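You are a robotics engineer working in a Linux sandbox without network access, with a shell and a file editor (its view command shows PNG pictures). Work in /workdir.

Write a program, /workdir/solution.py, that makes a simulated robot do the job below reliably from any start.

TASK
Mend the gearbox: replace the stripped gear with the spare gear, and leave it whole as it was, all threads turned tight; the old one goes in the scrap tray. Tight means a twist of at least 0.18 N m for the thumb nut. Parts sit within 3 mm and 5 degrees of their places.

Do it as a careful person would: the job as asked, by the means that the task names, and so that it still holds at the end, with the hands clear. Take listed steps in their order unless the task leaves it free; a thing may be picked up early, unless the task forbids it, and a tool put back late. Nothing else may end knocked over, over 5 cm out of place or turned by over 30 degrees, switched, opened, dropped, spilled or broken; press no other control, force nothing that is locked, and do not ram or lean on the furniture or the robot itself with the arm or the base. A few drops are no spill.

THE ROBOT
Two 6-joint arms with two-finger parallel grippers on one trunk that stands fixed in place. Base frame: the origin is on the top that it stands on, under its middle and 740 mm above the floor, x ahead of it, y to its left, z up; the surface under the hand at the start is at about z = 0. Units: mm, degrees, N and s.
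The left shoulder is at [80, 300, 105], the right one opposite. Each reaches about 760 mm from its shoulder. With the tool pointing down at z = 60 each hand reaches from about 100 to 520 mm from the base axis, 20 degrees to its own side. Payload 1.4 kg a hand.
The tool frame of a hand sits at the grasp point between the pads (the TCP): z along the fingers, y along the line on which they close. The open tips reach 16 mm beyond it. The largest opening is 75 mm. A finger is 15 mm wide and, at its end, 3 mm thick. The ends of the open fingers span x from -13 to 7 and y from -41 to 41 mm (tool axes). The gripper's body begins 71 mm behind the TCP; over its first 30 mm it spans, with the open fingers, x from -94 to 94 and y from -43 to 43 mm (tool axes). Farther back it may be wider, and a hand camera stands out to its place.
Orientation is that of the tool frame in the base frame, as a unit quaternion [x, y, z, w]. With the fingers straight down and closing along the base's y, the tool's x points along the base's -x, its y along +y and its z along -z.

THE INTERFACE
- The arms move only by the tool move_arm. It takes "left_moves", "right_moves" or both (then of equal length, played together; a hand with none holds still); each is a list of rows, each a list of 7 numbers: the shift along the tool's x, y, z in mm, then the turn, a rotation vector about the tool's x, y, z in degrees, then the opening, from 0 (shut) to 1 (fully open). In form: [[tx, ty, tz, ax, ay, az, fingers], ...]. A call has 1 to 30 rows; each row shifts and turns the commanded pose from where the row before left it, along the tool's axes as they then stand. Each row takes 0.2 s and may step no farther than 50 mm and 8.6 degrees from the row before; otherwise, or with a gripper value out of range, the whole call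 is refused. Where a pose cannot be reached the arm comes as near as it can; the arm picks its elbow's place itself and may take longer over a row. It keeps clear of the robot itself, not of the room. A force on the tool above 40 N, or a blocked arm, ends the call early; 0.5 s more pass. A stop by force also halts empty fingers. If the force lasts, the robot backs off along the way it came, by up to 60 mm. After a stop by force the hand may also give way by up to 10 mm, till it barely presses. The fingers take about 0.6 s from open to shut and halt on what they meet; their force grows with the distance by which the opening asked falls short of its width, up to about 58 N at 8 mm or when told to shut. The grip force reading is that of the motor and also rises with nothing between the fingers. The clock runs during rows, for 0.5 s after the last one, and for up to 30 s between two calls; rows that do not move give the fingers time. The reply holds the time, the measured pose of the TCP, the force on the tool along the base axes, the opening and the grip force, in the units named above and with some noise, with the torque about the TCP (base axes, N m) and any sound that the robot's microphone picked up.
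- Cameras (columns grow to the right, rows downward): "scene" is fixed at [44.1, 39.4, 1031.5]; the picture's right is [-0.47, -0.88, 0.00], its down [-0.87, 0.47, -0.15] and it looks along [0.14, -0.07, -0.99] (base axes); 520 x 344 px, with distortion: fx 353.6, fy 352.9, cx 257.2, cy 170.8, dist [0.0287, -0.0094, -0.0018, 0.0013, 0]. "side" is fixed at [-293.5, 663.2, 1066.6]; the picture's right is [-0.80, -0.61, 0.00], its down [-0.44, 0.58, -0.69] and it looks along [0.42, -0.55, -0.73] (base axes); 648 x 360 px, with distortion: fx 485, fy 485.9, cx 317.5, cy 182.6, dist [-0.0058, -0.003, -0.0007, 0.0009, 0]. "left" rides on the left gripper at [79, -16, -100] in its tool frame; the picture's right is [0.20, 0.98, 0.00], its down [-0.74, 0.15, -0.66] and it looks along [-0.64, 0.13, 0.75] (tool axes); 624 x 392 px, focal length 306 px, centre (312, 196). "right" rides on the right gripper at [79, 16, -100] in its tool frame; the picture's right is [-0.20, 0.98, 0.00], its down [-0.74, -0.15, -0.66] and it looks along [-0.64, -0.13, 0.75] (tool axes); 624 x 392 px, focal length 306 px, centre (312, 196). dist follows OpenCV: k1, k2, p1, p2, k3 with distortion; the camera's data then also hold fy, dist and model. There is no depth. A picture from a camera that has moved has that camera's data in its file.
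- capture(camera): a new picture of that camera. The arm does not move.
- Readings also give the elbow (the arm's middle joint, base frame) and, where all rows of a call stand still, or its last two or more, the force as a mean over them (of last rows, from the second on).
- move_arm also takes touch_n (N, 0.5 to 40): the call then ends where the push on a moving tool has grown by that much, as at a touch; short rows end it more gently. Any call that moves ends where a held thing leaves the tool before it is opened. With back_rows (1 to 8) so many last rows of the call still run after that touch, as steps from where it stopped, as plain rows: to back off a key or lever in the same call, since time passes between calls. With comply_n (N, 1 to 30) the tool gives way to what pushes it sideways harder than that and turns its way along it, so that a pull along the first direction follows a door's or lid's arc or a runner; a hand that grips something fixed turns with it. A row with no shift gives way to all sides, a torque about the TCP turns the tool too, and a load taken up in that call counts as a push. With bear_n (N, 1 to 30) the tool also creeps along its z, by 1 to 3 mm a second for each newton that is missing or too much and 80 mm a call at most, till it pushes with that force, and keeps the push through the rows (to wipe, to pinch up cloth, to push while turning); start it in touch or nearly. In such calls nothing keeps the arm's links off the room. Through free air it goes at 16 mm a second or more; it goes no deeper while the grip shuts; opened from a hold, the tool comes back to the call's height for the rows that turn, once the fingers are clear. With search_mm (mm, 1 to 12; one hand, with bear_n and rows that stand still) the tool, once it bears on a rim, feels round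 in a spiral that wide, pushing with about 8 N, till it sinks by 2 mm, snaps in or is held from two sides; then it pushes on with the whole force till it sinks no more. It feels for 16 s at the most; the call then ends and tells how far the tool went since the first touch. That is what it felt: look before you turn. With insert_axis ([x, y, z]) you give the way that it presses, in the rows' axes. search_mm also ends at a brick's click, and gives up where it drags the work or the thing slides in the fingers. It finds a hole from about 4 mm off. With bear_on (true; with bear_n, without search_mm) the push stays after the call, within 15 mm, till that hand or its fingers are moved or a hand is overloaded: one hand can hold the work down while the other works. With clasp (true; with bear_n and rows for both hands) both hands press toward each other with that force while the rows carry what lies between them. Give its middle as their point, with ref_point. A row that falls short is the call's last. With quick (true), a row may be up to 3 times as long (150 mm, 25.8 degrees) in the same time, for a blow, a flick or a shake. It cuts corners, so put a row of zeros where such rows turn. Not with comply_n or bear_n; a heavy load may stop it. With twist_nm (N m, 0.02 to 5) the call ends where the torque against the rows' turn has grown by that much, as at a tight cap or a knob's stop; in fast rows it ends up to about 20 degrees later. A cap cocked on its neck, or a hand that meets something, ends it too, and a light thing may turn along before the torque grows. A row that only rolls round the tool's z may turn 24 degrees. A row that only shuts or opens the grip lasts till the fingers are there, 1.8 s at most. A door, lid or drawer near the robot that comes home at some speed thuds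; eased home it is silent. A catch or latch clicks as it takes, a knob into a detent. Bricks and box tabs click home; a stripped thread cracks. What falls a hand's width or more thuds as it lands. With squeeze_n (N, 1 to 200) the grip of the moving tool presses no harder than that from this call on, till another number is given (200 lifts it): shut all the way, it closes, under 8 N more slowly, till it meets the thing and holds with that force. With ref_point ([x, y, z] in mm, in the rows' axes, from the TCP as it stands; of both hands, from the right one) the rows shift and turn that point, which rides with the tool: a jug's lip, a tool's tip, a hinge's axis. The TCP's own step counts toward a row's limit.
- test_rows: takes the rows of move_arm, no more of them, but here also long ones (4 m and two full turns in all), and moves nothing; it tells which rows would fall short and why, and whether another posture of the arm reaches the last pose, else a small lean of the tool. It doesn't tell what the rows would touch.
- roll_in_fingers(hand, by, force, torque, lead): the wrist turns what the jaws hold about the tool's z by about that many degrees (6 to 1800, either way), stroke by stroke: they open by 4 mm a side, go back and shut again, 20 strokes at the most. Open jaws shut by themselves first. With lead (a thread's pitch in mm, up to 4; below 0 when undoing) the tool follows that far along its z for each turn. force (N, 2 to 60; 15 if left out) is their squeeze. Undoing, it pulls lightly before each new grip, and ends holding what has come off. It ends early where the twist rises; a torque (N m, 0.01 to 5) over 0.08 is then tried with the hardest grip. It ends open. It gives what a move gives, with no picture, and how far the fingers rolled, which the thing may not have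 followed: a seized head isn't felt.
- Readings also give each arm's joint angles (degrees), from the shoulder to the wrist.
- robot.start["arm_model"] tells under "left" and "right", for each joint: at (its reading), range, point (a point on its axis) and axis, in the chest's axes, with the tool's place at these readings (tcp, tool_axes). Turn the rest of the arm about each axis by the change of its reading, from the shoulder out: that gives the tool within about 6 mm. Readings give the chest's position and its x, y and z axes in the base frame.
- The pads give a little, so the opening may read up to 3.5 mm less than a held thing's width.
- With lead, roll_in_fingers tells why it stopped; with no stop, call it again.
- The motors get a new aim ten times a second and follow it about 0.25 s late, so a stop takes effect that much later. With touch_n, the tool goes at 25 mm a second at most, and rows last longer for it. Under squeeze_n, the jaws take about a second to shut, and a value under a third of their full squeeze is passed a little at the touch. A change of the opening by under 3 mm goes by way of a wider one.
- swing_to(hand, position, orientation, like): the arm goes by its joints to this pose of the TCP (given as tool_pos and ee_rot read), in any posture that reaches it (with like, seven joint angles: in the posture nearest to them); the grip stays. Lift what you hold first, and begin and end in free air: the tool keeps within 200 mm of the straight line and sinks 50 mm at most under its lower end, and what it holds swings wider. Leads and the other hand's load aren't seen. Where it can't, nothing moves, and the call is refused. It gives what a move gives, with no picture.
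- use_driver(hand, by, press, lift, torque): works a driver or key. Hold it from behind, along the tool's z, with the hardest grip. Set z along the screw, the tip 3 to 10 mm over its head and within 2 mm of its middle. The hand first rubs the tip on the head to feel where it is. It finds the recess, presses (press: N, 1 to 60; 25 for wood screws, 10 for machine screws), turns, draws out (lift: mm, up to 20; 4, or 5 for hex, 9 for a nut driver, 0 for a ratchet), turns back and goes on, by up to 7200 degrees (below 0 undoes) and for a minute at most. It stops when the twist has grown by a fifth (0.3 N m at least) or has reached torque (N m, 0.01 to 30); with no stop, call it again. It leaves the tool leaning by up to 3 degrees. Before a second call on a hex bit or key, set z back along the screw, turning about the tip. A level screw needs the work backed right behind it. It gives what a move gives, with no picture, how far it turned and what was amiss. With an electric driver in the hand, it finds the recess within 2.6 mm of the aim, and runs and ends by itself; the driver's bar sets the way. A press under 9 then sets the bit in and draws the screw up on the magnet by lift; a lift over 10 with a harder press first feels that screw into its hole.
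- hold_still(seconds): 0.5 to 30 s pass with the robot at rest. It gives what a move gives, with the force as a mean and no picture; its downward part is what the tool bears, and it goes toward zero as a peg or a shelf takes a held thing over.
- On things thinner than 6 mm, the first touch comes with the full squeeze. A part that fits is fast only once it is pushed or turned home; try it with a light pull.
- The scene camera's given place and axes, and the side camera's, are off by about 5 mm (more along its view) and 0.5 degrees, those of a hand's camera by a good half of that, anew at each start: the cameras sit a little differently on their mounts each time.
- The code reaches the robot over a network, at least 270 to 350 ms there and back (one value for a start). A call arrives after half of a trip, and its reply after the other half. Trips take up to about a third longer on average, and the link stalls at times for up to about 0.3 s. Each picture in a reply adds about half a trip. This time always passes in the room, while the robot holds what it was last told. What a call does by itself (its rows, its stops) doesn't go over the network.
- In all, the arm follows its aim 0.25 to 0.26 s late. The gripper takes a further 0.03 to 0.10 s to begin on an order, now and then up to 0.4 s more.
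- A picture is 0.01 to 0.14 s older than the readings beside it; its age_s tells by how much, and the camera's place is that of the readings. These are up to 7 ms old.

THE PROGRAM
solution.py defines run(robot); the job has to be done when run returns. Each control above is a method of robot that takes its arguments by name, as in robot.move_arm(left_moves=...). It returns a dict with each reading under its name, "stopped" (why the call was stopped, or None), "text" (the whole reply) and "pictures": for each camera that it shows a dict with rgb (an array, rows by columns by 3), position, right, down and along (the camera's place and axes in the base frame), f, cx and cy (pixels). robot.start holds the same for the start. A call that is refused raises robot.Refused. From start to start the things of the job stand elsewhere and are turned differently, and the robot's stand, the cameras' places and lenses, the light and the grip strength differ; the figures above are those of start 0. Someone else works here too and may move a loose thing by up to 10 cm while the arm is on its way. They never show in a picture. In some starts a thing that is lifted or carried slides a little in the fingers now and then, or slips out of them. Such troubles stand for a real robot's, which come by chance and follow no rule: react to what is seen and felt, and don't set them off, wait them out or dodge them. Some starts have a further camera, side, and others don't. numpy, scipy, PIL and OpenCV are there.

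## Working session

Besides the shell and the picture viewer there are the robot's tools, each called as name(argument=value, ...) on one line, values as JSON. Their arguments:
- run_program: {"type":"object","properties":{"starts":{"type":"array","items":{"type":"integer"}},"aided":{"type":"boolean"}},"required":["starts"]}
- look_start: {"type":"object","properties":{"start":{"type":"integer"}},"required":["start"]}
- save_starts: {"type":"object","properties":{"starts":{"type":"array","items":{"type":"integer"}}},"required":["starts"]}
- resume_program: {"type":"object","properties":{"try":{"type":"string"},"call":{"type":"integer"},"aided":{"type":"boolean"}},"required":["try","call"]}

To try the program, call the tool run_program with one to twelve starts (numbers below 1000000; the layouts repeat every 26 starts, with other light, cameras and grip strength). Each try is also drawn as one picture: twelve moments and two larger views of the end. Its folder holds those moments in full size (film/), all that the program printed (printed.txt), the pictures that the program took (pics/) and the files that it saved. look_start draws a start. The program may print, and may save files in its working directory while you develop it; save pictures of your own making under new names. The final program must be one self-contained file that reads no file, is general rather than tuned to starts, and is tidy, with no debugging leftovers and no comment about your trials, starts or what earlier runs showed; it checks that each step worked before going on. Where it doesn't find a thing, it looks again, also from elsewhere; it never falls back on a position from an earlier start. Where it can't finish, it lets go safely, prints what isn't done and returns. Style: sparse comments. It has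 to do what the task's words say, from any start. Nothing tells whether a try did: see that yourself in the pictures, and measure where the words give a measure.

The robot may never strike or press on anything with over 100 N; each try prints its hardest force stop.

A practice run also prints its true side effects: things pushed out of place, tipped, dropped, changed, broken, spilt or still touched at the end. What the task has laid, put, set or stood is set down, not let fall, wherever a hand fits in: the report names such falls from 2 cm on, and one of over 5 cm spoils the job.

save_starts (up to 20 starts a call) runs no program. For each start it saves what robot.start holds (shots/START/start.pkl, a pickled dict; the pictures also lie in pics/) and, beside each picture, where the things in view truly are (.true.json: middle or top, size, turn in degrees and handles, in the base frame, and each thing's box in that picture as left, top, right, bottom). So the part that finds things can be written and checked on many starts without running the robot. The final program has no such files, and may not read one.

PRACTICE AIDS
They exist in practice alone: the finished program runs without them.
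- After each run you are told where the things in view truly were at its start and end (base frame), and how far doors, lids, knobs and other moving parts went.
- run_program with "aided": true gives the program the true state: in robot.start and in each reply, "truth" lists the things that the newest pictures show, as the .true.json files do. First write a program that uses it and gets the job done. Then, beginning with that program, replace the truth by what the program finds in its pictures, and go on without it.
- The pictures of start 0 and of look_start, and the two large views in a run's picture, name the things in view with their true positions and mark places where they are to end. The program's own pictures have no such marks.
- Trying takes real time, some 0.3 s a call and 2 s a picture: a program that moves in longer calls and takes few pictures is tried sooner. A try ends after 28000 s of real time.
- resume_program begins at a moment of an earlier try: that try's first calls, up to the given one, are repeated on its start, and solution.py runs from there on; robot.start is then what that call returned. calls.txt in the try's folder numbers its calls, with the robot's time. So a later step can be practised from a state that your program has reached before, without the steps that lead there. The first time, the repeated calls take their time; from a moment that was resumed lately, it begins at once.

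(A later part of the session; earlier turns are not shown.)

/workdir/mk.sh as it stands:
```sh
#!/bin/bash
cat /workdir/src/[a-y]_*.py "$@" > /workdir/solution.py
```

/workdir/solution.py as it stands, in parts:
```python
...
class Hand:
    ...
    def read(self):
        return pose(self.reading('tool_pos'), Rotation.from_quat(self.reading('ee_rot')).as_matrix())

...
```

```bash
cd /workdir && cat src/b_vis.py
```

```text
# ---------------------------------------------------------------- models of the things

TABLE, BLUE, DARK, BRASS, STEEL, WHITE, HOLE, OTHER = range(8)
BLUENESS = np.array([-.15, 1, .25, -1, .15, 0, np.nan, np.nan])


class Solid:
    """An upright cylinder of radius a or, with b, a slab of half sides a and b with round corners."""

    def __init__(self, stuff, z0, z1, x, a, b=None, corner=None, hole=0, edges=True, y=0.):
        self.round = b is None
        b, corner = (a, a) if self.round else (b, corner)
        self.stuff, self.z0, self.z1, self.hole, self.edges = stuff, z0, z1, hole, edges
        self.centre, self.radius, self.halves = np.array([x, y]), corner, (a, b)
        flat = np.array([a - corner, b - corner])
        sides = circle(24)
        self.normals = np.vstack([np.c_[sides, np.zeros(24)], [[0, 0, 1], [0, 0, -1]]])
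        self.offsets = np.r_[sides @ self.centre + np.abs(sides) @ flat + corner, z1, -z0]
        count = 4 * max(4, int(corner))
        outward = [circle(count, 180 / count)[:count if corner > 1 else 0]]
        rim = [np.sign(outward[0]) * flat + corner * outward[0]]
        for axis, half, length in ((np.array([0, 1]), b, flat[0]), (np.array([1, 0]), a, flat[1])):
            along = np.linspace(-length, length, int(length / 1.5) + 2)[1:-1, None] * axis[::-1]
            for sign in (1, -1):
                rim.append(along + sign * half * axis)
                outward.append(np.tile(sign * axis, (len(along), 1)))
        self.rim, self.outward = np.vstack(rim) + self.centre, np.vstack(outward)
        self.corners = np.array([[*point, z] for z in (z0, z1) for point in self.rim[::2]])
        self.mouths = [np.c_[self.centre + hole * circle(10), np.full(10, z)] for z in (z0, z1)]

    def lines(self, eye):
        """Points on the edges as seen from the eye, and the edges' directions there."""
        def level(points, outward, z):
            return np.c_[points, np.full(len(points), z), -outward[:, 1], outward[:, 0], np.zeros(len(points))]
        rows = [level(self.rim, self.outward, z) for z in (self.z1, self.z0)]
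        if self.round:
            towards = eye[:2] - self.centre
            spread = np.degrees(np.arccos(min(1, self.radius / norm(towards))))
            for angle in (bearing(towards) + spread, bearing(towards) - spread):
                x, y = self.centre + self.radius * circle(1, angle)[0]
                rows.append([[x, y, z, 0, 0, 1] for z in np.linspace(self.z0, self.z1, 8)[1:-1]])
        if self.hole:
            rows.append(level(self.centre + self.hole * circle(12), circle(12), self.z1))
        return np.vstack(rows)

    def grasps(self):
        """Frames midway between opposite faces, y across them, and the widths there."""
        middle, (a, b) = pose([*self.centre, (self.z0 + self.z1) / 2]), self.halves
        if self.round:
            return [(middle @ spin(angle), 2 * a) for angle in range(0, 360, 15)]
        across = [(middle @ spin(angle) @ pose([x * a, 0, 0]), 2 * b) for x in (-.84, -.5, .5, .84) for angle in (0, 180)]
        return across + [(T @ pose([0, b / 2, 0], rot([angle, 0, 0])), self.z1 - self.z0) for T, _ in across for angle in (-90, 90)]

    def contains(self, points):
        return (points @ self.normals.T < self.offsets).all(1).any()

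    def hit(self, eye, rays):
        rate = rays @ self.normals.T
        t = (self.offsets - self.normals @ eye) / np.where(np.abs(rate) < 1e-9, 1e-9, rate)
        enter, leave = np.where(rate < 0, t, -np.inf).max(1), np.where(rate >= 0, t, np.inf).min(1)
        enter = np.where((enter < leave) & (enter > 0), enter, np.inf)
        stuff = np.full(len(rays), self.stuff)
        if self.hole:
            X = eye + rays * np.minimum(enter, 1e4)[:, None]
            stuff[(norm(X[:, :2] - self.centre, axis=1) < self.hole) & (X[:, 2] > self.z1 - .01)] = HOLE
        return enter, stuff


# Gearbox frame: origin on the table under the plate's middle, x from the pinion to the output gear.
STUDS, GEAR_SHAFT, OUTPUT_SHAFT = (-72, 72), -10.75, 27.05
DECK, PLATE_SEAT, NUT_SEAT, STUD_TOP, SHAFT_TOP, TRAY_RIM = 52, 81.7, 85.5, 94, 87.5, 28


def nut_model(x=0, z=0):
    return [Solid(BRASS, z + 5.5, z + 13.6, x, 12.55, hole=3.4), Solid(OTHER, z, z + 5.5, x, 7, hole=3.4, edges=False)]


def plate_model(x=0, z=0):
    """The origin is under the bush of the gear that is to be replaced."""
    bushes = [Solid(BRASS, z + 3.8, z + 13, x + u, 8.75, hole=3.2) for u in (0, OUTPUT_SHAFT - GEAR_SHAFT)]
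    return [Solid(BLUE, z, z + 3.8, x - GEAR_SHAFT, 83.8, 13.85, 7)] + bushes


def gear_model(x=0, z=0):
    steps = ((9, 17, 23, 0), (0, 9, 11, 3.2), (17, 28, 8.5, 3.2))
    return [Solid(OTHER, z + z0, z + z1, x, radius, hole=hole, edges=False) for z0, z1, radius, hole in steps]


TEETH, ROOT, WHEEL_TOP = 30, 20.63, 17
GEAR_BORE = [Solid(WHITE, WHEEL_TOP, 28, 0, 8.5, hole=3.2), Solid(WHITE, 9, WHEEL_TOP, 0, 26, edges=False)]


def tray_model():
    return [Solid(BRASS, 0, TRAY_RIM, 0, 60, 50, 10)]


def frame_model():
    solids = [Solid(DARK, 0, 4.5, 0, 96, 40.2, .5), Solid(BLUE, 48.3, DECK, 0, 86.1, 32, 7)]
    bulk = [(DECK, 60, OUTPUT_SHAFT, 28.5), (DECK, 80, OUTPUT_SHAFT, 8), (DECK, 69, -44, 12)]
    bulk += [(DECK, SHAFT_TOP, x, 3) for x in (GEAR_SHAFT, OUTPUT_SHAFT)]
    for x in STUDS:
        bulk += [(DECK, PLATE_SEAT, x, 6), (PLATE_SEAT, STUD_TOP, x, 3)]
        solids.append(Solid(DARK, 5, 47, x, 7, 18, .5, edges=False))
    bolts = [Solid(OTHER, 4.5, 8.5, x, 5, edges=False, y=y) for x in (-86.5, 86.5) for y in (-31, 31)]
    return solids + bolts + [Solid(OTHER, *shape, edges=False) for shape in bulk]


# In the tool frame, y counted from the pad: the fingers' hulls, and their outlines as the hand camera sees them.
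FINGER_HULLS = [
    np.array([[8, 0, 13.5], [8, 2.3, 13.5], [3, -1.2, 14.5], [-6, -1.5, 11], [-6, 2, 11], [8, 6.8, -13], [8, 0, -13],
              [-25, 0, -13], [-25, 7, -13]]),
    np.array([[8, 6.8, -13], [8, 0, -13], [-25, 0, -13], [-25, 7, -13], [8, 23.5, -52], [8, 25, -60], [8, 3, -60],
              [-70, 1, -62], [-70, 20, -62]])]
FINGER_OUTLINES = np.array([
    [[-40.1, .72, -28.93], [-8.81, -1.06, 7.97], [3.35, -.92, 13.78], [7.67, .09, 13.02], [7.79, 1.74, 12.76],
     [7.65, 6.52, -13.54], [7.86, 18.37, -42.18]],
    [[-40.1, .83, -28.92], [-4.46, -1.14, 10.92], [3.39, -.42, 13.61], [7.47, .11, 12.86], [7.94, 1.86, 12.83],
     [7.83, 6.6, -13.41], [7.98, 18.47, -42.15]]])


PAD = np.array([.5, 0, 7])


@lru_cache
def hand_points(width):
    """Points on the fingers, the gripper's body and the wrist, in the tool frame."""
    hulls = [(hull + [0, width / 2, 0]) * [1, k, 1] for hull in FINGER_HULLS for k in (1, -1)]
    fingers = [a + share * (b - a) for hull in hulls for a, b in combinations(hull, 2) for share in (0, .25, .5, .75, 1)]
    body = np.mgrid[-94:94:16j, -43:43:8j, -71:-101:2j].reshape(3, -1).T
    wrist = np.mgrid[-40:40:5j, -40:40:5j, -130:-220:4j].reshape(3, -1).T
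    return np.vstack([np.unique(np.round(fingers), axis=0), body, wrist])


# ---------------------------------------------------------------- pictures

def sample(image, pixels):
    count = pixels.size // 2
    grid = np.resize(pixels.astype(np.float32), (count // 512 + 1, 512, 2))
    values = cv2.remap(image, grid, None, cv2.INTER_LINEAR, borderMode=cv2.BORDER_REPLICATE)
    return values.reshape(grid.size // 2, -1)[:count].reshape(pixels.shape[:-1] + image.shape[2:])


def given_pose(picture):
    axes = np.c_[picture['right'], picture['down'], picture['along']]
    return pose(picture['position'], Rotation.from_matrix(axes).as_matrix())


GRID_STEP = 2
GRID = np.moveaxis(np.mgrid[-100:700:GRID_STEP, -700:700:GRID_STEP], 0, -1)
LEVELS = np.arange(0, 121, 3)

# Tests on log(blue / red), log(green / red) and log(brightness), each less the table's.
COLOURS = dict(
    any=lambda b, g, light: True,
    bare=lambda b, g, light: (np.abs(b) < .045) & (np.abs(g) < .028) & (light > -.7),
    white=lambda b, g, light: (b > .055) & (b < .22) & (np.abs(g - .03) < .06) & (light > -.6),
    blue=lambda b, g, light: b > .35,
    blue_and_brass=lambda b, g, light: (b > .35) | (b < -.25) & (g > .7 * b),
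    red=lambda b, g, light: (g < -.4) & (g < .7 * b),
    brass=lambda b, g, light: (b < -.25) & (g > .36 * b),
    brown=lambda b, g, light: (b < -.25) & (g < .3 * b) & (g > .7 * b))


ALIKE = dict(white=[OTHER, DARK], blue=[BLUE, DARK], brass=[BRASS, OTHER], brown=[BRASS, OTHER])


def cells(points):
    index = np.round((np.asarray(points)[..., :2] - GRID[0, 0]) / GRID_STEP).astype(int)
    return tuple(np.moveaxis(np.clip(index, 0, np.array(GRID.shape[:2]) - 1), -1, 0))


def disc(diameter):
    return cv2.getStructuringElement(cv2.MORPH_ELLIPSE, (int(diameter / GRID_STEP) | 1,) * 2)


def contours(plan):
    return cv2.findContours(plan, cv2.RETR_EXTERNAL, cv2.CHAIN_APPROX_SIMPLE)[0]


class Match:
    """A fitted model: its parameters, their information matrix, and the share of its edge points found."""

    def __init__(self, x, information=None, share=0., count=0):
        self.x, self.information, self.share, self.count, self.enough = x, information, share, count, .6

    def __bool__(self):
        return bool(self.share > self.enough and self.count >= 15)


class View:
    """A picture and its camera's pose. A scene is a list of solids with their poses in the camera's frame."""

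    def __init__(self, picture, place=None, table=None):
        self.place = given_pose(picture) if place is None else place
        self.focal = np.array([picture['f'], picture.get('fy', picture['f'])])
        self.middle = np.array([picture['cx'], picture['cy']]) - .5
        self.lens = picture.get('dist')
        self.rgb = picture['rgb'].astype(np.float32)
        r, g, b = cv2.split(cv2.GaussianBlur(self.rgb, (0, 0), .7))
        self.cues = np.dstack([np.clip((b - r) / (r + g + b + 20) / .3, -1, 1), np.log(r + g + b + 30)])
        r, g, b = np.log([r + 8, g + 8, b + 8])
        self.tint, self.table = np.dstack([b - r, g - r, (r + g + b) / 3]), table
        self.mask = np.ones(r.shape, np.uint8)
        self.mask[3:-3, 3:-3] = 0

    def pixels(self, T, X):
        Y = apply(T, X)
        p = Y[..., :2] / np.maximum(Y[..., 2:], 1)
        if self.lens is not None:
            k1, k2, p1, p2, k3 = self.lens
            r2 = np.minimum((p ** 2).sum(-1, keepdims=True), 1.5)
            p = p * (1 + r2 * (k1 + r2 * (k2 + r2 * k3)) + 2 * (p @ [[p2], [p1]])) + r2 * [p2, p1]
        return p * self.focal + self.middle

    def hidden(self, pixels):
        column, row = np.moveaxis(np.clip(np.round(pixels), 0, np.array(self.mask.shape[::-1]) - 1).astype(int), -1, 0)
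        return self.mask[row, column] > 0

    def hide_hand(self, mount, width):
        half, sign = width / 2, np.sign(mount[1, 3])
        hulls = [(hull + [0, half, 0]) * [1, k, 1] for hull in FINGER_HULLS for k in (1, -1)]
        for ys, zs in (((-half - 25, 38 - half), (-59, -80)), ((-45, half + 22), (-67, -85))):
            hulls.append([[x, sign * y, z] for x in (7, -60) for y in ys for z in zs])
        hand = np.zeros_like(self.mask)
        for hull in hulls:
            cv2.fillConvexPoly(hand, cv2.convexHull(np.round(self.pixels(inv(mount), hull)).astype(np.int32)), 1)
        hand[int(.93 * len(hand)):] = 1
        self.mask |= cv2.dilate(hand, np.ones((3, 3), np.uint8))

    def tints(self, points, z):
        """The tints of these points at this height, and whether they are in sight."""
        X = np.concatenate([points, np.full(points.shape[:-1] + (1,), z)], -1)
        p = self.pixels(inv(self.place), X)
        return sample(self.tint, p), ~self.hidden(p) & ((X - self.place[:3, 3]) @ self.place[:3, 2] > 20)

    def table_tint(self):
        """The commonest tint in front of the robot."""
        tints, seen = self.tints(np.mgrid[100:340:12, -330:330:12].reshape(2, -1).T, 0)
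        tints = tints[seen]
        votes = (np.abs(tints[:, None] - tints) < [.03, .02, .5]).all(2)
        return np.median(tints[votes[votes.sum(1).argmax()]], 0)

    def plan(self, colour, z):
        """Where on the GRID this colour is seen, were everything at this height."""
        tints, seen = self.tints(GRID, z)
        return (COLOURS[colour](*np.moveaxis(tints - self.table, -1, 0)) & seen).astype(np.uint8)

    def patches(self, colour, z, length, width, tolerance=.25):
        """Poses of the patches of about this size that show this colour and have bare table round them."""
        own, bare, found = self.plan(colour, z), self.plan('bare', z), []
        other = self.plan('any', z) - bare
        for plan, crack, neck in ((own, width / 4, 6), (own, 0, 6), (own, 0, .7 * width), (other, 0, 6), (other, 0, .7 * width)):
            joined = cv2.morphologyEx(plan, cv2.MORPH_CLOSE, disc(crack))
            cv2.drawContours(joined, contours(joined), -1, 1, cv2.FILLED)
            for contour in contours(cv2.morphologyEx(joined, cv2.MORPH_OPEN, disc(neck))):
                points = GRID[contour[:, 0, 1], contour[:, 0, 0]].astype(np.float32)
                centre, (a, b), angle = cv2.minAreaRect(points)
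                a, b, angle = (a, b, angle) if a > b else (b, a, angle + 90)
                misfit = np.abs(np.log(np.array([a + GRID_STEP, b + GRID_STEP]) / [length, width])).max()
                new = all(norm(T[:2, 3] - centre) > width / 2 for T in found)
                if new and misfit < tolerance and cv2.contourArea(points) > .55 * a * b:
                    T, ring = pose([*centre, 0]) @ spin(angle), np.c_[circle(40) * [a, b], np.zeros(40)]
                    around = cells(apply(T, ring * (.6 + 12 / np.array([a, b, 1]))))
                    within = cells(apply(T, np.vstack([ring * share for share in (.15, .3, .42)])))
                    if bare[around].mean() > .3 and own[within].mean() > .15:
                        found.append(T)
        return found

    def paint(self, canvas, T, points, value=1, corner=(0, 0)):
        """Fill the points' hull on a canvas that begins at this pixel."""
        if apply(T, points)[:, 2].min() > 5:
            p = np.clip(self.pixels(T, points) - corner, -2000, 2000)
            cv2.fillConvexPoly(canvas, cv2.convexHull(np.int32(16 * p)), value, shift=4)

    def evidence(self, colour, scene):
        """For each pixel, from 1 to -1: how much it speaks for something of this colour that is not in the scene."""
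        own = cv2.medianBlur(np.uint8(COLOURS[colour](*np.moveaxis(self.tint - self.table, -1, 0))), 3) > 0
        known, alike = np.zeros_like(self.mask), np.zeros_like(self.mask)
        for solids, T in scene:
            for solid in solids:
                self.paint(known, T, solid.corners)
                if solid.stuff in ALIKE[colour]:
                    self.paint(alike, T, solid.corners)
        alike = cv2.dilate(alike, np.ones((5, 5), np.uint8))
        return np.float32(np.where(own, 1 - .95 * alike, .6 * known - 1) * (1 - self.mask))

    def darkness(self):
        light = self.cues[..., 1]
        return np.clip((cv2.GaussianBlur(light, (0, 0), 8) - light - .1) / .15, -1, 1) * (1 - self.mask)

    def weigh(self, layers, solids, T):
        """The evidence for the solids at T, in square mm. There is a layer of it for each solid, and one for holes."""
        p, eye = self.pixels(T, np.vstack([solid.corners for solid in solids])), inv(T)[2, 3]
        (x0, y0), (x1, y1) = np.clip([p.min(0), p.max(0) + 2], 0, np.array(self.mask.shape[::-1]) - [[1], [0]]).astype(int)
        labels = np.zeros((max(y1 - y0, 1), max(x1 - x0, 1)), np.uint8)
        for label, solid in sorted(enumerate(solids, 1), key=lambda pair: -abs(pair[1].z0 + pair[1].z1 - 2 * eye)):
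            self.paint(labels, T, solid.corners, label, (x0, y0))
            if solid.hole and not solid.z0 < eye < solid.z1:
                self.paint(labels, T, solid.mouths[int(eye > solid.z0)], len(layers), (x0, y0))
        total = sum(layer[y0:, x0:][:len(labels), :labels.shape[1]][labels == label].sum() for label, layer in enumerate(layers, 1))
        return total * (apply(T, solids[0].corners)[:, 2].mean() / self.focal[0]) ** 2

    def rings(self, T, radii, z):
        """The brightness along circles round the z axis of T."""
        X = np.array([np.c_[radius * circle(84), np.full(84, z)] for radius in radii])
        return sample(self.cues[..., 1], self.pixels(inv(self.place) @ T, X))

    def cast(self, scene, pixels):
        """Depth and stuff at these pixels."""
        rays = np.c_[(pixels - self.middle) / self.focal, np.ones(len(pixels))]
        depth, stuff = np.full(len(rays), np.inf), np.full(len(rays), TABLE)
        for solids, T in scene:
            eye, turned = inv(T)[:3, 3], rays @ T[:3, :3]
            for solid in solids:
                distance, found = solid.hit(eye, turned)
                nearer = distance < depth
                depth[nearer], stuff[nearer] = distance[nearer], found[nearer]
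        return depth, stuff

    def across(self, T, lines):
        """Pixels of edge points, and the directions across the edges."""
        p = self.pixels(T, lines[:, :3])
        along = self.pixels(T, lines[:, :3] + .1 * lines[:, 3:]) - p
        return p, along[:, ::-1] * [1, -1] / (norm(along, axis=1)[:, None] + 1e-12)

    def outline(self, solids, T, others):
        """The model's edge points that are in sight, and the step in blueness or brightness due at each."""
        lines = np.vstack([solid.lines(inv(T)[:3, 3]) for solid in solids if solid.edges])
        (p, n), z = self.across(T, lines), apply(T, lines[:, :3])[:, 2]
        keep = (z > 20) & ~(self.hidden(p) | self.hidden(p + 2 * n) | self.hidden(p - 2 * n))
        lines, p, n, z = lines[keep], p[keep], n[keep], z[keep]
        depth, stuff = self.cast([(solids, T), *others], np.vstack([p + k * n for k in (0, -.6, .6, -2.5, 2.5)]))
        _, before, after, well_before, well_after = stuff.reshape(5, -1)
        change = np.nan_to_num(BLUENESS[after] - BLUENESS[before])
        step = np.c_[np.sign(change) * (np.abs(change) >= .7), np.zeros(len(p))]
        for dark, light in ((DARK, TABLE), (HOLE, BRASS), (HOLE, WHITE), (DARK, WHITE)):
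            step[:, 1] += 1. * ((before == dark) & (after == light)) - ((after == dark) & (before == light))
        keep = (depth[:len(p)] > z - 1.5) & (before == well_before) & (after == well_after) & step.any(1)
        return lines[keep], step[keep]

    def edges(self, p, n, step, reach):
        """The picture's edges nearest to these pixels, and how clear they are."""
        t = np.arange(-reach, reach + .01, .5)
        P, half = p[:, None] + t[:, None] * n[:, None], 1.25 * n[:, None]
        rise = ((sample(self.cues, P + half) - sample(self.cues, P - half)) * step[:, None]).sum(2) * ~self.hidden(P)
        best = (rise * (1 - .35 * (t / reach) ** 2)).argmax(1)
        clear = np.clip((rise[np.arange(len(p)), best] - .08) / .2, 0, 1)
        p, t = p + t[best][:, None] * n, np.arange(-3, 3.01, .25)
        colours = sample(self.rgb, p[:, None] + t[:, None] * n[:, None])
        profile = (colours * (colours[:, -7:].mean(1) - colours[:, :7].mean(1))[:, None]).sum(2)
        slope = (profile[:, 4:] - profile[:, :-4])[:, 3:-3]
        weight = np.clip(slope - .5 * slope.max(1)[:, None], 0, None)
        return p + (weight @ t[5:-5] / (weight.sum(1) + 1e-6))[:, None] * n, clear

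    def roots(self, T, others, reach):
        """Like edges, for a gear's root circle: where the pattern of the teeth begins."""
        outward = circle(TEETH)
        lines = np.c_[ROOT * outward, np.full(TEETH, WHEEL_TOP), outward[:, ::-1] * [-1, 1], np.zeros(TEETH)]
        radii = ROOT + np.arange(-reach / 2 - 1.5, reach / 2 + 1.51, .125)
        around = circle(8 * TEETH)[(8 * np.arange(TEETH)[:, None] + np.arange(-7, 8)) % (8 * TEETH)]
        X = radii[:, None, None] * around[:, None]
        P = self.pixels(T, np.concatenate([X, np.full(X.shape[:-1] + (1,), WHEEL_TOP)], -1))
        colours = sample(self.rgb, P)
        wave = np.exp(1j * np.pi / 4 * np.arange(-7, 8)) * (8 - np.abs(np.arange(-7, 8))) / 32
        strength = norm(np.einsum('krac,a->krc', colours, wave), axis=2) / (norm(colours.mean((1, 2)), axis=1) + 20)[:, None]
        rise = strength[:, 12:] - strength[:, :-12] - .5 * strength[:, :-12]
        best = rise.argmax(1)[:, None] + np.arange(13)
        slope = np.clip(np.diff(np.take_along_axis(strength, best, 1)), 0, None) ** 2 + 1e-12
        radius = (slope * (radii[best[:, 1:]] - .0625)).sum(1) / slope.sum(1)
        found = self.pixels(T, np.c_[radius[:, None] * outward, lines[:, 2]])
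        depth = self.cast([([Solid(OTHER, WHEEL_TOP, 28, 0, 8.5)], T), *others], self.pixels(T, lines[:, :3]))[0]
        keep = (depth > apply(T, lines[:, :3])[:, 2]) & ~self.hidden(P[:, len(radii) // 2 - 8::8, 2:-2][:, :4]).any((1, 2))
        return lines[keep], found[keep], np.clip((rise.max(1) - .01) / .03, 0, 1)[keep]

    def trace(self, lines, step, T, reach):
        return (lines, *self.edges(*self.across(T, lines), step, reach))

    def snap(self, trace, place, x, sigma, stages):
        """Change the pose place(x) till the model's edge points lie where trace(pose, reach) finds them."""
        for reach, scale in stages:
            lines, found, clear = trace(place(x), reach)
            if len(lines) < 10:
                return Match(x)
            n = self.across(place(x), lines)[1]

            def residual(y):
                return ((self.pixels(place(y), lines[:, :3]) - found) * n).sum(1)
            x, information = refine(residual, x, sigma, clear, scale)
        good = (np.abs(residual(x)) < 1) & (clear > .3)
        return Match(x, information, good.mean(), good.sum())

    def fit_gear(self, place, sigma, reach, others=(), tries=(np.zeros(6),)):
        def trace(T, span):
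            bore = self.trace(*self.outline(GEAR_BORE, T, others), T, min(span, 4))
            return [np.concatenate(both) for both in zip(bore, self.roots(T, others, span))]
        stages = ((reach, reach / 2), (7, 3), (5, 2), (3, 1.2), (2, .8), (2, .7))
        return max((self.snap(trace, place, x, np.array(sigma, float), stages) for x in tries), key=lambda m: m.count)

    def fit(self, solids, place, sigma, reach, others=(), tries=(np.zeros(6),)):
        """Fit the model at place(x); it may lie up to reach pixels from where one of the tries puts it."""
        sigma = np.array(sigma, float)
        lines, step = self.outline(solids, place(tries[0]), others)
        if len(lines) < 10:
            return Match(tries[0])
        lines, step = lines[::len(lines) // 200 + 1], step[::len(lines) // 200 + 1]
        cues, span = cv2.GaussianBlur(self.cues, (0, 0), 1.5), 2 * np.arange(-(reach // 2), reach // 2 + 1)
        shifts, results = np.stack(np.meshgrid(span, span), -1).reshape(-1, 1, 2), []
        for x in tries:
            p, n = self.across(place(x), lines)
            rise = ((sample(cues, p + shifts + 2.5 * n) - sample(cues, p + shifts - 2.5 * n)) * step).sum(2)
            score = (np.clip(rise, -.3, .6) * ~self.hidden(p + shifts)).mean(1)
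            results.append((score.max(), x, p + shifts[score.argmax()]))
        _, x, found = max(results, key=lambda result: result[0])
        x, _ = refine(lambda y: (self.pixels(place(y), lines[:, :3]) - found).ravel(), x, sigma, .01)
        stages = ((7, 4), (5, 2.5), (3, 1.5), (2, .8), (2, .7))
        return self.snap(lambda T, span: self.trace(*self.outline(solids, T, others), T, span), place, x, sigma, stages)

    def fit_mount(self, mount, width):
        """The hand camera's true place on the gripper, from the fingers' outlines."""
        lines, sign = [], np.sign(mount[1, 3])
        for corners, k in zip(FINGER_OUTLINES, (sign, -sign)):
            corners = (corners + [0, width / 2, 0]) * [1, k, 1]
            for a, b, count in zip(corners, corners[1:], (24, 3, 0, 2, 12, 14)):
                lines += [[*(a + (b - a) * (.08 + .84 * (i + .5) / count)), *(k * (b - a) / norm(b - a))]
                          for i in range(count)]
        lines = np.array(lines)
        shifts = np.mgrid[-6:6.1:.75, -6:6.1:.75, -14:14.1:1.5].reshape(3, -1).T
        p, n = self.pixels(pose(), apply(inv(mount), lines[:, :3]) - shifts[:, None]), self.across(inv(mount), lines)[1]
        light = cv2.GaussianBlur(self.cues[..., 1], (0, 0), 1.5)
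        score = np.clip(sample(light, p + 2 * n) - sample(light, p - 2 * n), -.2, .4).mean(1)
        step = np.tile([0, 1.], (len(lines), 1))
        return self.snap(lambda T, span: self.trace(lines, step, T, span), lambda x: inv(mount @ delta(x)),
                         np.r_[shifts[score.argmax()], 0, 0, 0], np.array([3, 3, 6, .15, .15, .15]),
                         ((5, 2), (3, 1), (2, .5)))
```

```bash
cd /workdir && cat src/z_dev.py src/zz_drop.py src/zz_t.py; cat lg.py calls.py ed.py
```

```text
import pickle, os, sys, time, traceback
np.set_printoptions(precision=2, suppress=True, linewidth=200)
LOG = []; TXT = []
class Spy:
    def __init__(s, robot):
        s.r = robot; s.start = robot.start; s.Refused = robot.Refused; s.calls = 0; s.truth = robot.start.get('truth'); s.clock = robot.start['clock']
    def __getattr__(s, name):
        def call(**kw):
            r = getattr(s.r, name)(**kw); s.calls += 1; s.clock = r.get('clock', s.clock)
            if r.get('truth'): s.truth = r['truth']
            e = dict(call=s.calls, name=name, kw=kw, r={k: v for k, v in r.items() if k != 'pictures'}, where=[f.name for f in traceback.extract_stack()[-16:-1] if f.name != 'g'])
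            if r.get('pictures'): e['r']['pictures'] = {k: dict(p, rgb=cv2.imencode('.png', p['rgb'])[1]) for k, p in r['pictures'].items()}
            j = JOB[0]
            if j and j.hand:
                h = next((h for h in j.hands if h.side == kw.get('camera')), j.hand)
                if name == 'capture': e.update(tool=h.tool, mount=h.mount, width=h.width, table=h.table, box=j.box, hold=h.hold, held=h.held and j.things.index(h.held), parts=[(p.pose, p.fitted) for p in j.things])
            LOG.append(e)
            extra = [l for l in r['text'].split('\n') if l and not l.startswith(('left_', 'right_', 'chest', 'clock', 'stops so', 'right joints', 'left joints'))]
            if extra and name not in ('capture', 'test_rows'): (say if any(w in str(extra) for w in ('twist', 'torque grew', 'left the tool')) else loud)('  !!', extra)
            return r
        return call
JOB = [None]; SPY = [None]; real_print = print
def say(*a): TXT.append(' '.join(map(str, (f'[{SPY[0].calls} {SPY[0].clock:.0f}s]', *a))))
def loud(*a):
    if not SPY[0]: return real_print(*a)
    say(*a); real_print(TXT[-1][:150])
print = loud
def true(name, near=None):
    ts = [t for t in SPY[0].truth or [] if t['name'] == name]
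    if near is not None: ts.sort(key=lambda t: norm(np.array(t['centre'][:2]) - near[:2]))
    return ts and (ts[0]['centre'], ts[0]['yaw'], ts[0]['tilt'])
def trace(cls, name, show, before=None):
    f = getattr(cls, name)
    def g(self, *a, **k):
        if before and SPY[0]: before(self, *a, **k)
        r = f(self, *a, **k); s = SPY[0] and show(self, r, *a, **k)
        if s is not None: say(name, *s)
        return r
    g.__name__ = name
    setattr(cls, name, g)
def snapshot(job):
    ix = lambda o, L: next((i for i, p in enumerate(L) if p is o), None)
    return pickle.dumps(dict(hands=[{k: v for k, v in h.__dict__.items() if k not in ('kin', 'robot', 'reply', 'held')} | dict(kin=h.kin.__dict__, held=ix(h.held, job.things), reply={k: v for k, v in h.reply.items() if k != 'pictures'}) for h in job.hands],
        hand=ix(job.hand, job.hands), parts=[{k: v for k, v in p.__dict__.items() if k not in ('model', 'solids', 'points', 'middle', 'colours')} for p in job.things], rest={k: v for k, v in job.__dict__.items() if isinstance(v, (np.ndarray, int, float, str, tuple))} | dict(cameras=job.cameras)))
def save(job):
    os.makedirs('states', exist_ok=True); import zlib
    open(f'states/{SPY[0].calls}.pkl', 'wb').write(zlib.compress(snapshot(job))); STATES[SPY[0].calls] = zlib.compress(snapshot(job))
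STATES = {}
def load(robot, run, call):
    import zlib
    st = pickle.loads(zlib.decompress(pickle.load(open(f'/workdir/runs/{run}/states.pkl', 'rb'))[call])); shot = pickle.load(open('/workdir/shots/0/start.pkl', 'rb'))
    class R: start = shot
    job = Job(R); job.robot = robot
    for h, d in zip(job.hands, st['hands']):
        h.kin.__dict__.update(d.pop('kin')); h.__dict__.update(d); h.robot = robot; h.held = None if h.held is None else job.things[h.held]
    job.hand = None if st['hand'] is None else job.hands[st['hand']]
    for p, d in zip(job.things, st['parts']): p.__dict__.update({k: v for k, v in d.items() if k not in ('patch', 'width', 'grip')})
    job.__dict__.update(st['rest'])
    return job
def save(job):
    import zlib; STATES[SPY[0].calls] = zlib.compress(snapshot(job))
def dump():
    pickle.dump(LOG, open('log.pkl', 'wb')); pickle.dump(STATES, open('states.pkl', 'wb')); open('trace.txt', 'w').write('\n'.join(TXT) + '\n')
def begin(label):
    def before(s, *a, **k): save(s); say('==', label, *[p.name for p in a if isinstance(p, Thing)])
    return before
for name in ('bring_over', 'remove', 'scrap', 'install', 'fasten', 'recover', 'park', 'find', 'screw', 'rescue'): trace(Job, name, lambda *a, **k: None, begin(name))
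trace(Job, 'sight', lambda s, r, *a, **k: (f'{r[1].share:.2f} {r[1].count}', r[1].x))
trace(Job, 'measure', lambda s, r, p, *a, **k: (p.name, bool(r), f'{r.share:.2f} {r.count}', r.x, *([] if p.pose is None else [p.pose[:3, 3], f'tilt {slant(p.pose):.1f}', true(p.name, p.pose[:3, 3])])))
trace(Hand, 'settle', lambda s, r, *a, **k: (f'{r:.2f}', s.lag))
trace(Hand, 'check_camera', lambda s, r: (s.mount[:3, 3], s.table))
trace(Job, 'close_on', lambda s, r, p, *a: (p.name, s.hand.width, s.hand.reading('grasp_force'), s.hand.hold[:3, 3]))
trace(Job, 'stroke', lambda s, r, n, *a, **k: s.hand.held and ((s.hand.tool @ s.hand.hold)[:3, 3] - n.pose[:3, 3], s.hand.reading('wrist_force'), s.hand.reading('wrist_torque')[2], s.hand.width))
trace(Job, 'pull_off', lambda s, r, n, h: (r, (s.hand.tool @ s.hand.hold)[:3, 3] - n.pose[:3, 3], true('thumb nut', n.pose[:3, 3])))
trace(Job, 'tighten', lambda s, r, n, h: (r, round(h), round(s.hand.heading(s.hand.tool)), s.hand.reading('wrist_torque')[2], n.pose[2, 3].round(1)))
trace(Job, 'push', lambda s, r, h: (r, round(h), s.height().round(1), s.hand.reading('wrist_force')))
trace(Job, 'thread_on', lambda s, r, *a: (s.height().round(1), s.hand.reading('wrist_force')))
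trace(Job, 'lower', lambda s, r, *a: (apply(s.hand.tool @ s.hand.hold, s.hand.held.points)[:, 2].min().round(1), s.hand.reading('wrist_force'), s.hand.tool[:3, 3], f'{slant(s.hand.tool @ DOWN):.0f}'))
trace(Job, 'free_spot', lambda s, r, *a: (r[:3, 3], round(s.laying(s.hand.held, s.hand.hold, s.hand.span)[0])))
trace(Job, 'make_out', lambda s, r, p, point: (p.name, r, point, *([apply(p.pose, p.middle), round(slant(p.pose)), true(p.name, p.pose[:3, 3])] if r else [])))
trace(Job, 'track', lambda s, r, p, v: (r, apply(p.pose, p.middle), true(p.name, p.pose[:3, 3])))
trace(Job, 'inverted', lambda s, r, p, v: (p.name, true(p.name, p.pose[:3, 3])) if r else None)
trace(Job, 'in_tray', lambda s, r: (r,))
trace(Job, 'any_shove', lambda s, r, p: (apply(inv(s.box), r[0][:3, 3]), apply(inv(s.box), r[-1][:3, 3]), round(slant(r[0] @ DOWN)), s.hand.solve(r[0])))
trace(Job, 'any_grasp', lambda s, r, p: r and (f'w {r[2]:.0f} lean {slant(p.pose @ r[0] @ DOWN):.0f} cam {(p.pose @ r[0])[2, 0]:.1f} heading {s.hand.heading(p.pose @ r[0]):.0f}', apply(inv(r[1]), PAD), s.hand.solve(p.pose @ r[0])))
trace(Job, 'approach', lambda s, r, p: (p.pose[:2, 3], r))
trace(Job, 'survey', lambda s, r: (s.box[:2, 3], bearing(s.box[:2, 0]).round(1), s.spare.pose[:2, 3], s.tray.pose[:2, 3], s.hand.errors))
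def run(robot):
    robot = SPY[0] = Spy(robot); job = JOB[0] = Job(robot)
    try: job.mend(); loud('end')
    finally: dump()
def revive(robot, run, call):
    """State at an arbitrary call: the last saved one, with the commands since replayed."""
    first = max(s for s in pickle.load(open(f'/workdir/runs/{run}/states.pkl', 'rb')) if s <= call); job = load(robot, run, first)
    for e in pickle.load(open(f'/workdir/runs/{run}/log.pkl', 'rb'))[first:call]:
        if 'parts' in e:
            for p, (T, f) in zip(job.things, e['parts']): p.pose, p.fitted = T, f
        for h in job.hands:
            if e['name'] == 'move_arm' and h.side + '_moves' in e['kw']:
                h.reply = e['r']
                for row in e['kw'][h.side + '_moves']: h.command = h.command @ delta(np.array(row[:6])); h.opening = row[6]
                if e['r']['stopped']: h.command = h.read
    return job


import random
DROP = dict(left=None, high=True, count={})
LIMIT = {'thumb nut': 4, 'spare gear': 2, 'bearing plate': 2, 'stripped gear': 1}
_getattr = Spy.__getattr__
def __getattr__(s, name):
    call = _getattr(s, name)
    if name != 'move_arm': return call
    def move(**kw):
        job = JOB[0]; h = job.hand; key = h and h.side + '_moves'
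        if h and not h.held: DROP['left'] = None
        if not (h and DROP['left'] is not None and key in kw and h.held and not h.held.fitted and kw[key][-1][6] == 0): return call(**kw)
        rows, T = [list(r) for r in kw[key]], h.command
        for k, row in enumerate(rows):
            T = T @ delta(row[:6]); X = (h.tool @ inv(h.read) @ T @ h.hold)[:3, 3]
            if (X[2] > 50) == DROP['high']: DROP['left'] -= 1
            if DROP['left'] < 0: break
        else: return call(**kw)
        DROP['left'] = None; name = h.held.name; k = max(k - 1, 0); DROP['count'][name] = DROP['count'].get(name, 0) + 1
        rows = (rows + [[0] * 7] * 6)[:min(k + 6, 30)]; rows = [list(r) for r in rows]
        for row in rows[k:k + 2]: row[6] = (h.width + 4) / 75
        r = call(**{**kw, key: rows}); r = dict(s.hold_still(seconds=2)); s.capture(camera='scene')
        others = [t.pose[:3, 3] if not t.fitted else job.home(t)[:3, 3] for t in job.things if t.name == name and t is not h.held and t.pose is not None]
        ts = [t for t in s.truth if t['name'] == name and all(norm(t['centre'][:2] - o[:2]) > 16 for o in others)]
        loud('DROP', name, apply(inv(job.box), X).round().astype(int), '->', *([apply(inv(job.box), ts[0]['centre']).round().astype(int), ts[0]['tilt']] if ts else ['unseen']))
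        r['stopped'] = 'the held thing left the tool'
        return r
    return move
Spy.__getattr__ = __getattr__
def arm(job, T):
    name = job.hand.held.name
    if DROP['count'].get(name, 0) < LIMIT[name] and 'rescue' not in [f.name for f in traceback.extract_stack()] and random.random() < .6:
        DROP.update(high=True, left=random.randint(0, 14))
trace(Job, 'carry', lambda *a: None, arm)
_run = run
def run(robot):
    random.seed(int(robot.start['pictures']['scene']['rgb'].sum()))
    _run(robot)


def run(robot):
    robot = SPY[0] = Spy(robot); job = JOB[0] = revive(robot, '027_start9', 503)
    job.hand.held = None; job.plate.pose = None
    try:
        job.attempt(job.remove, job.plate); loud('end', true('bearing plate'))
    except Trouble as t: loud(t)
    finally: dump()
import pickle, cv2, numpy as np
def log(run):
    L = pickle.load(open(f'/workdir/runs/{run}/log.pkl','rb'))
    for e in L:
        for p in e['r'].get('pictures', {}).values(): p['rgb'] = cv2.imdecode(p['rgb'], 1)
    return L
def pics(L): return {e['call']: e for e in L if e['name']=='capture'}
def pic(e): return e['r']['pictures'][e['kw']['camera']]
def sheet(ims, cols, name='v/a.png', labels=None):
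    h=max(i.shape[0] for i in ims); w=max(i.shape[1] for i in ims); rows=-(-len(ims)//cols)
    out=np.zeros((rows*h, cols*w,3),np.uint8)
    for k,i in enumerate(ims):
        out[k//cols*h:k//cols*h+i.shape[0], k%cols*w:k%cols*w+i.shape[1]]=i[:,:,::-1]
        if labels: cv2.putText(out,str(labels[k]),(k%cols*w+4,k//cols*h+16),0,.55,(0,0,255),2)
    cv2.imwrite('/workdir/'+name,out)
if __name__=='__main__':
    import sys
    P=pics(log(sys.argv[1]))
    if len(sys.argv)==2: print([(k,e['where'][-3:]) for k,e in P.items()])
    else: 
        ks=[int(k) for k in sys.argv[2:]]; sheet([pic(P[k])['rgb'] for k in ks], 3 if len(ks)>4 else 2, labels=ks)
import lg, sys, pickle
L=pickle.load(open(f'/workdir/runs/{sys.argv[1]}/log.pkl','rb')); a,b=int(sys.argv[2]),int(sys.argv[3]); name=sys.argv[4] if len(sys.argv)>4 else None
for e in L[a-1:b]:
    side='right' if 'right_moves' in e['kw'] else 'left'; r=e['r']
    if e['name']=='test_rows': print(e['call'],'test',r['text'][:100]); continue
    if e['name']=='capture': print(e['call'],'capture',e['kw']['camera']); continue
    print(e['call'], '/'.join(w for w in e['where'] if w not in ('through','play','attempt','mend','run'))[-40:], len(e['kw'].get(side+'_moves',[])), r.get(side+'_tool_pos'), r.get(side+'_joint angles'), 'w',r.get(side+'_width'), r.get(side+'_grasp_force'), r.get(side+'_wrist_force'), r.get(side+'_wrist_torque')[2], *[(t['centre'],t['yaw'],t['tilt']) for t in r.get('truth',[]) if name and name in t['name']])
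def sub(f, a, b):
    s=open(f).read(); assert s.count(a)==1, (f, a, s.count(a)); open(f,'w').write(s.replace(a,b))
def between(f, a, b, new):
    s=open(f).read(); i=s.index(a); j=s.index(b, i); open(f,'w').write(s[:i]+new+s[j:])
J='src/d_job.py'; H='src/c_hand.py'; V='src/b_vis.py'; G='src/a_geo.py'; Z='src/z_dev.py'
```

```bash
cd /workdir && mkdir -p old/src_ctx5 && cp src/*.py old/src_ctx5/ && ./mk.sh src/z_dev.py src/zz_drop.py && python -c "import ast;ast.parse(open('solution.py').read())"
```

```text
(no output)
```

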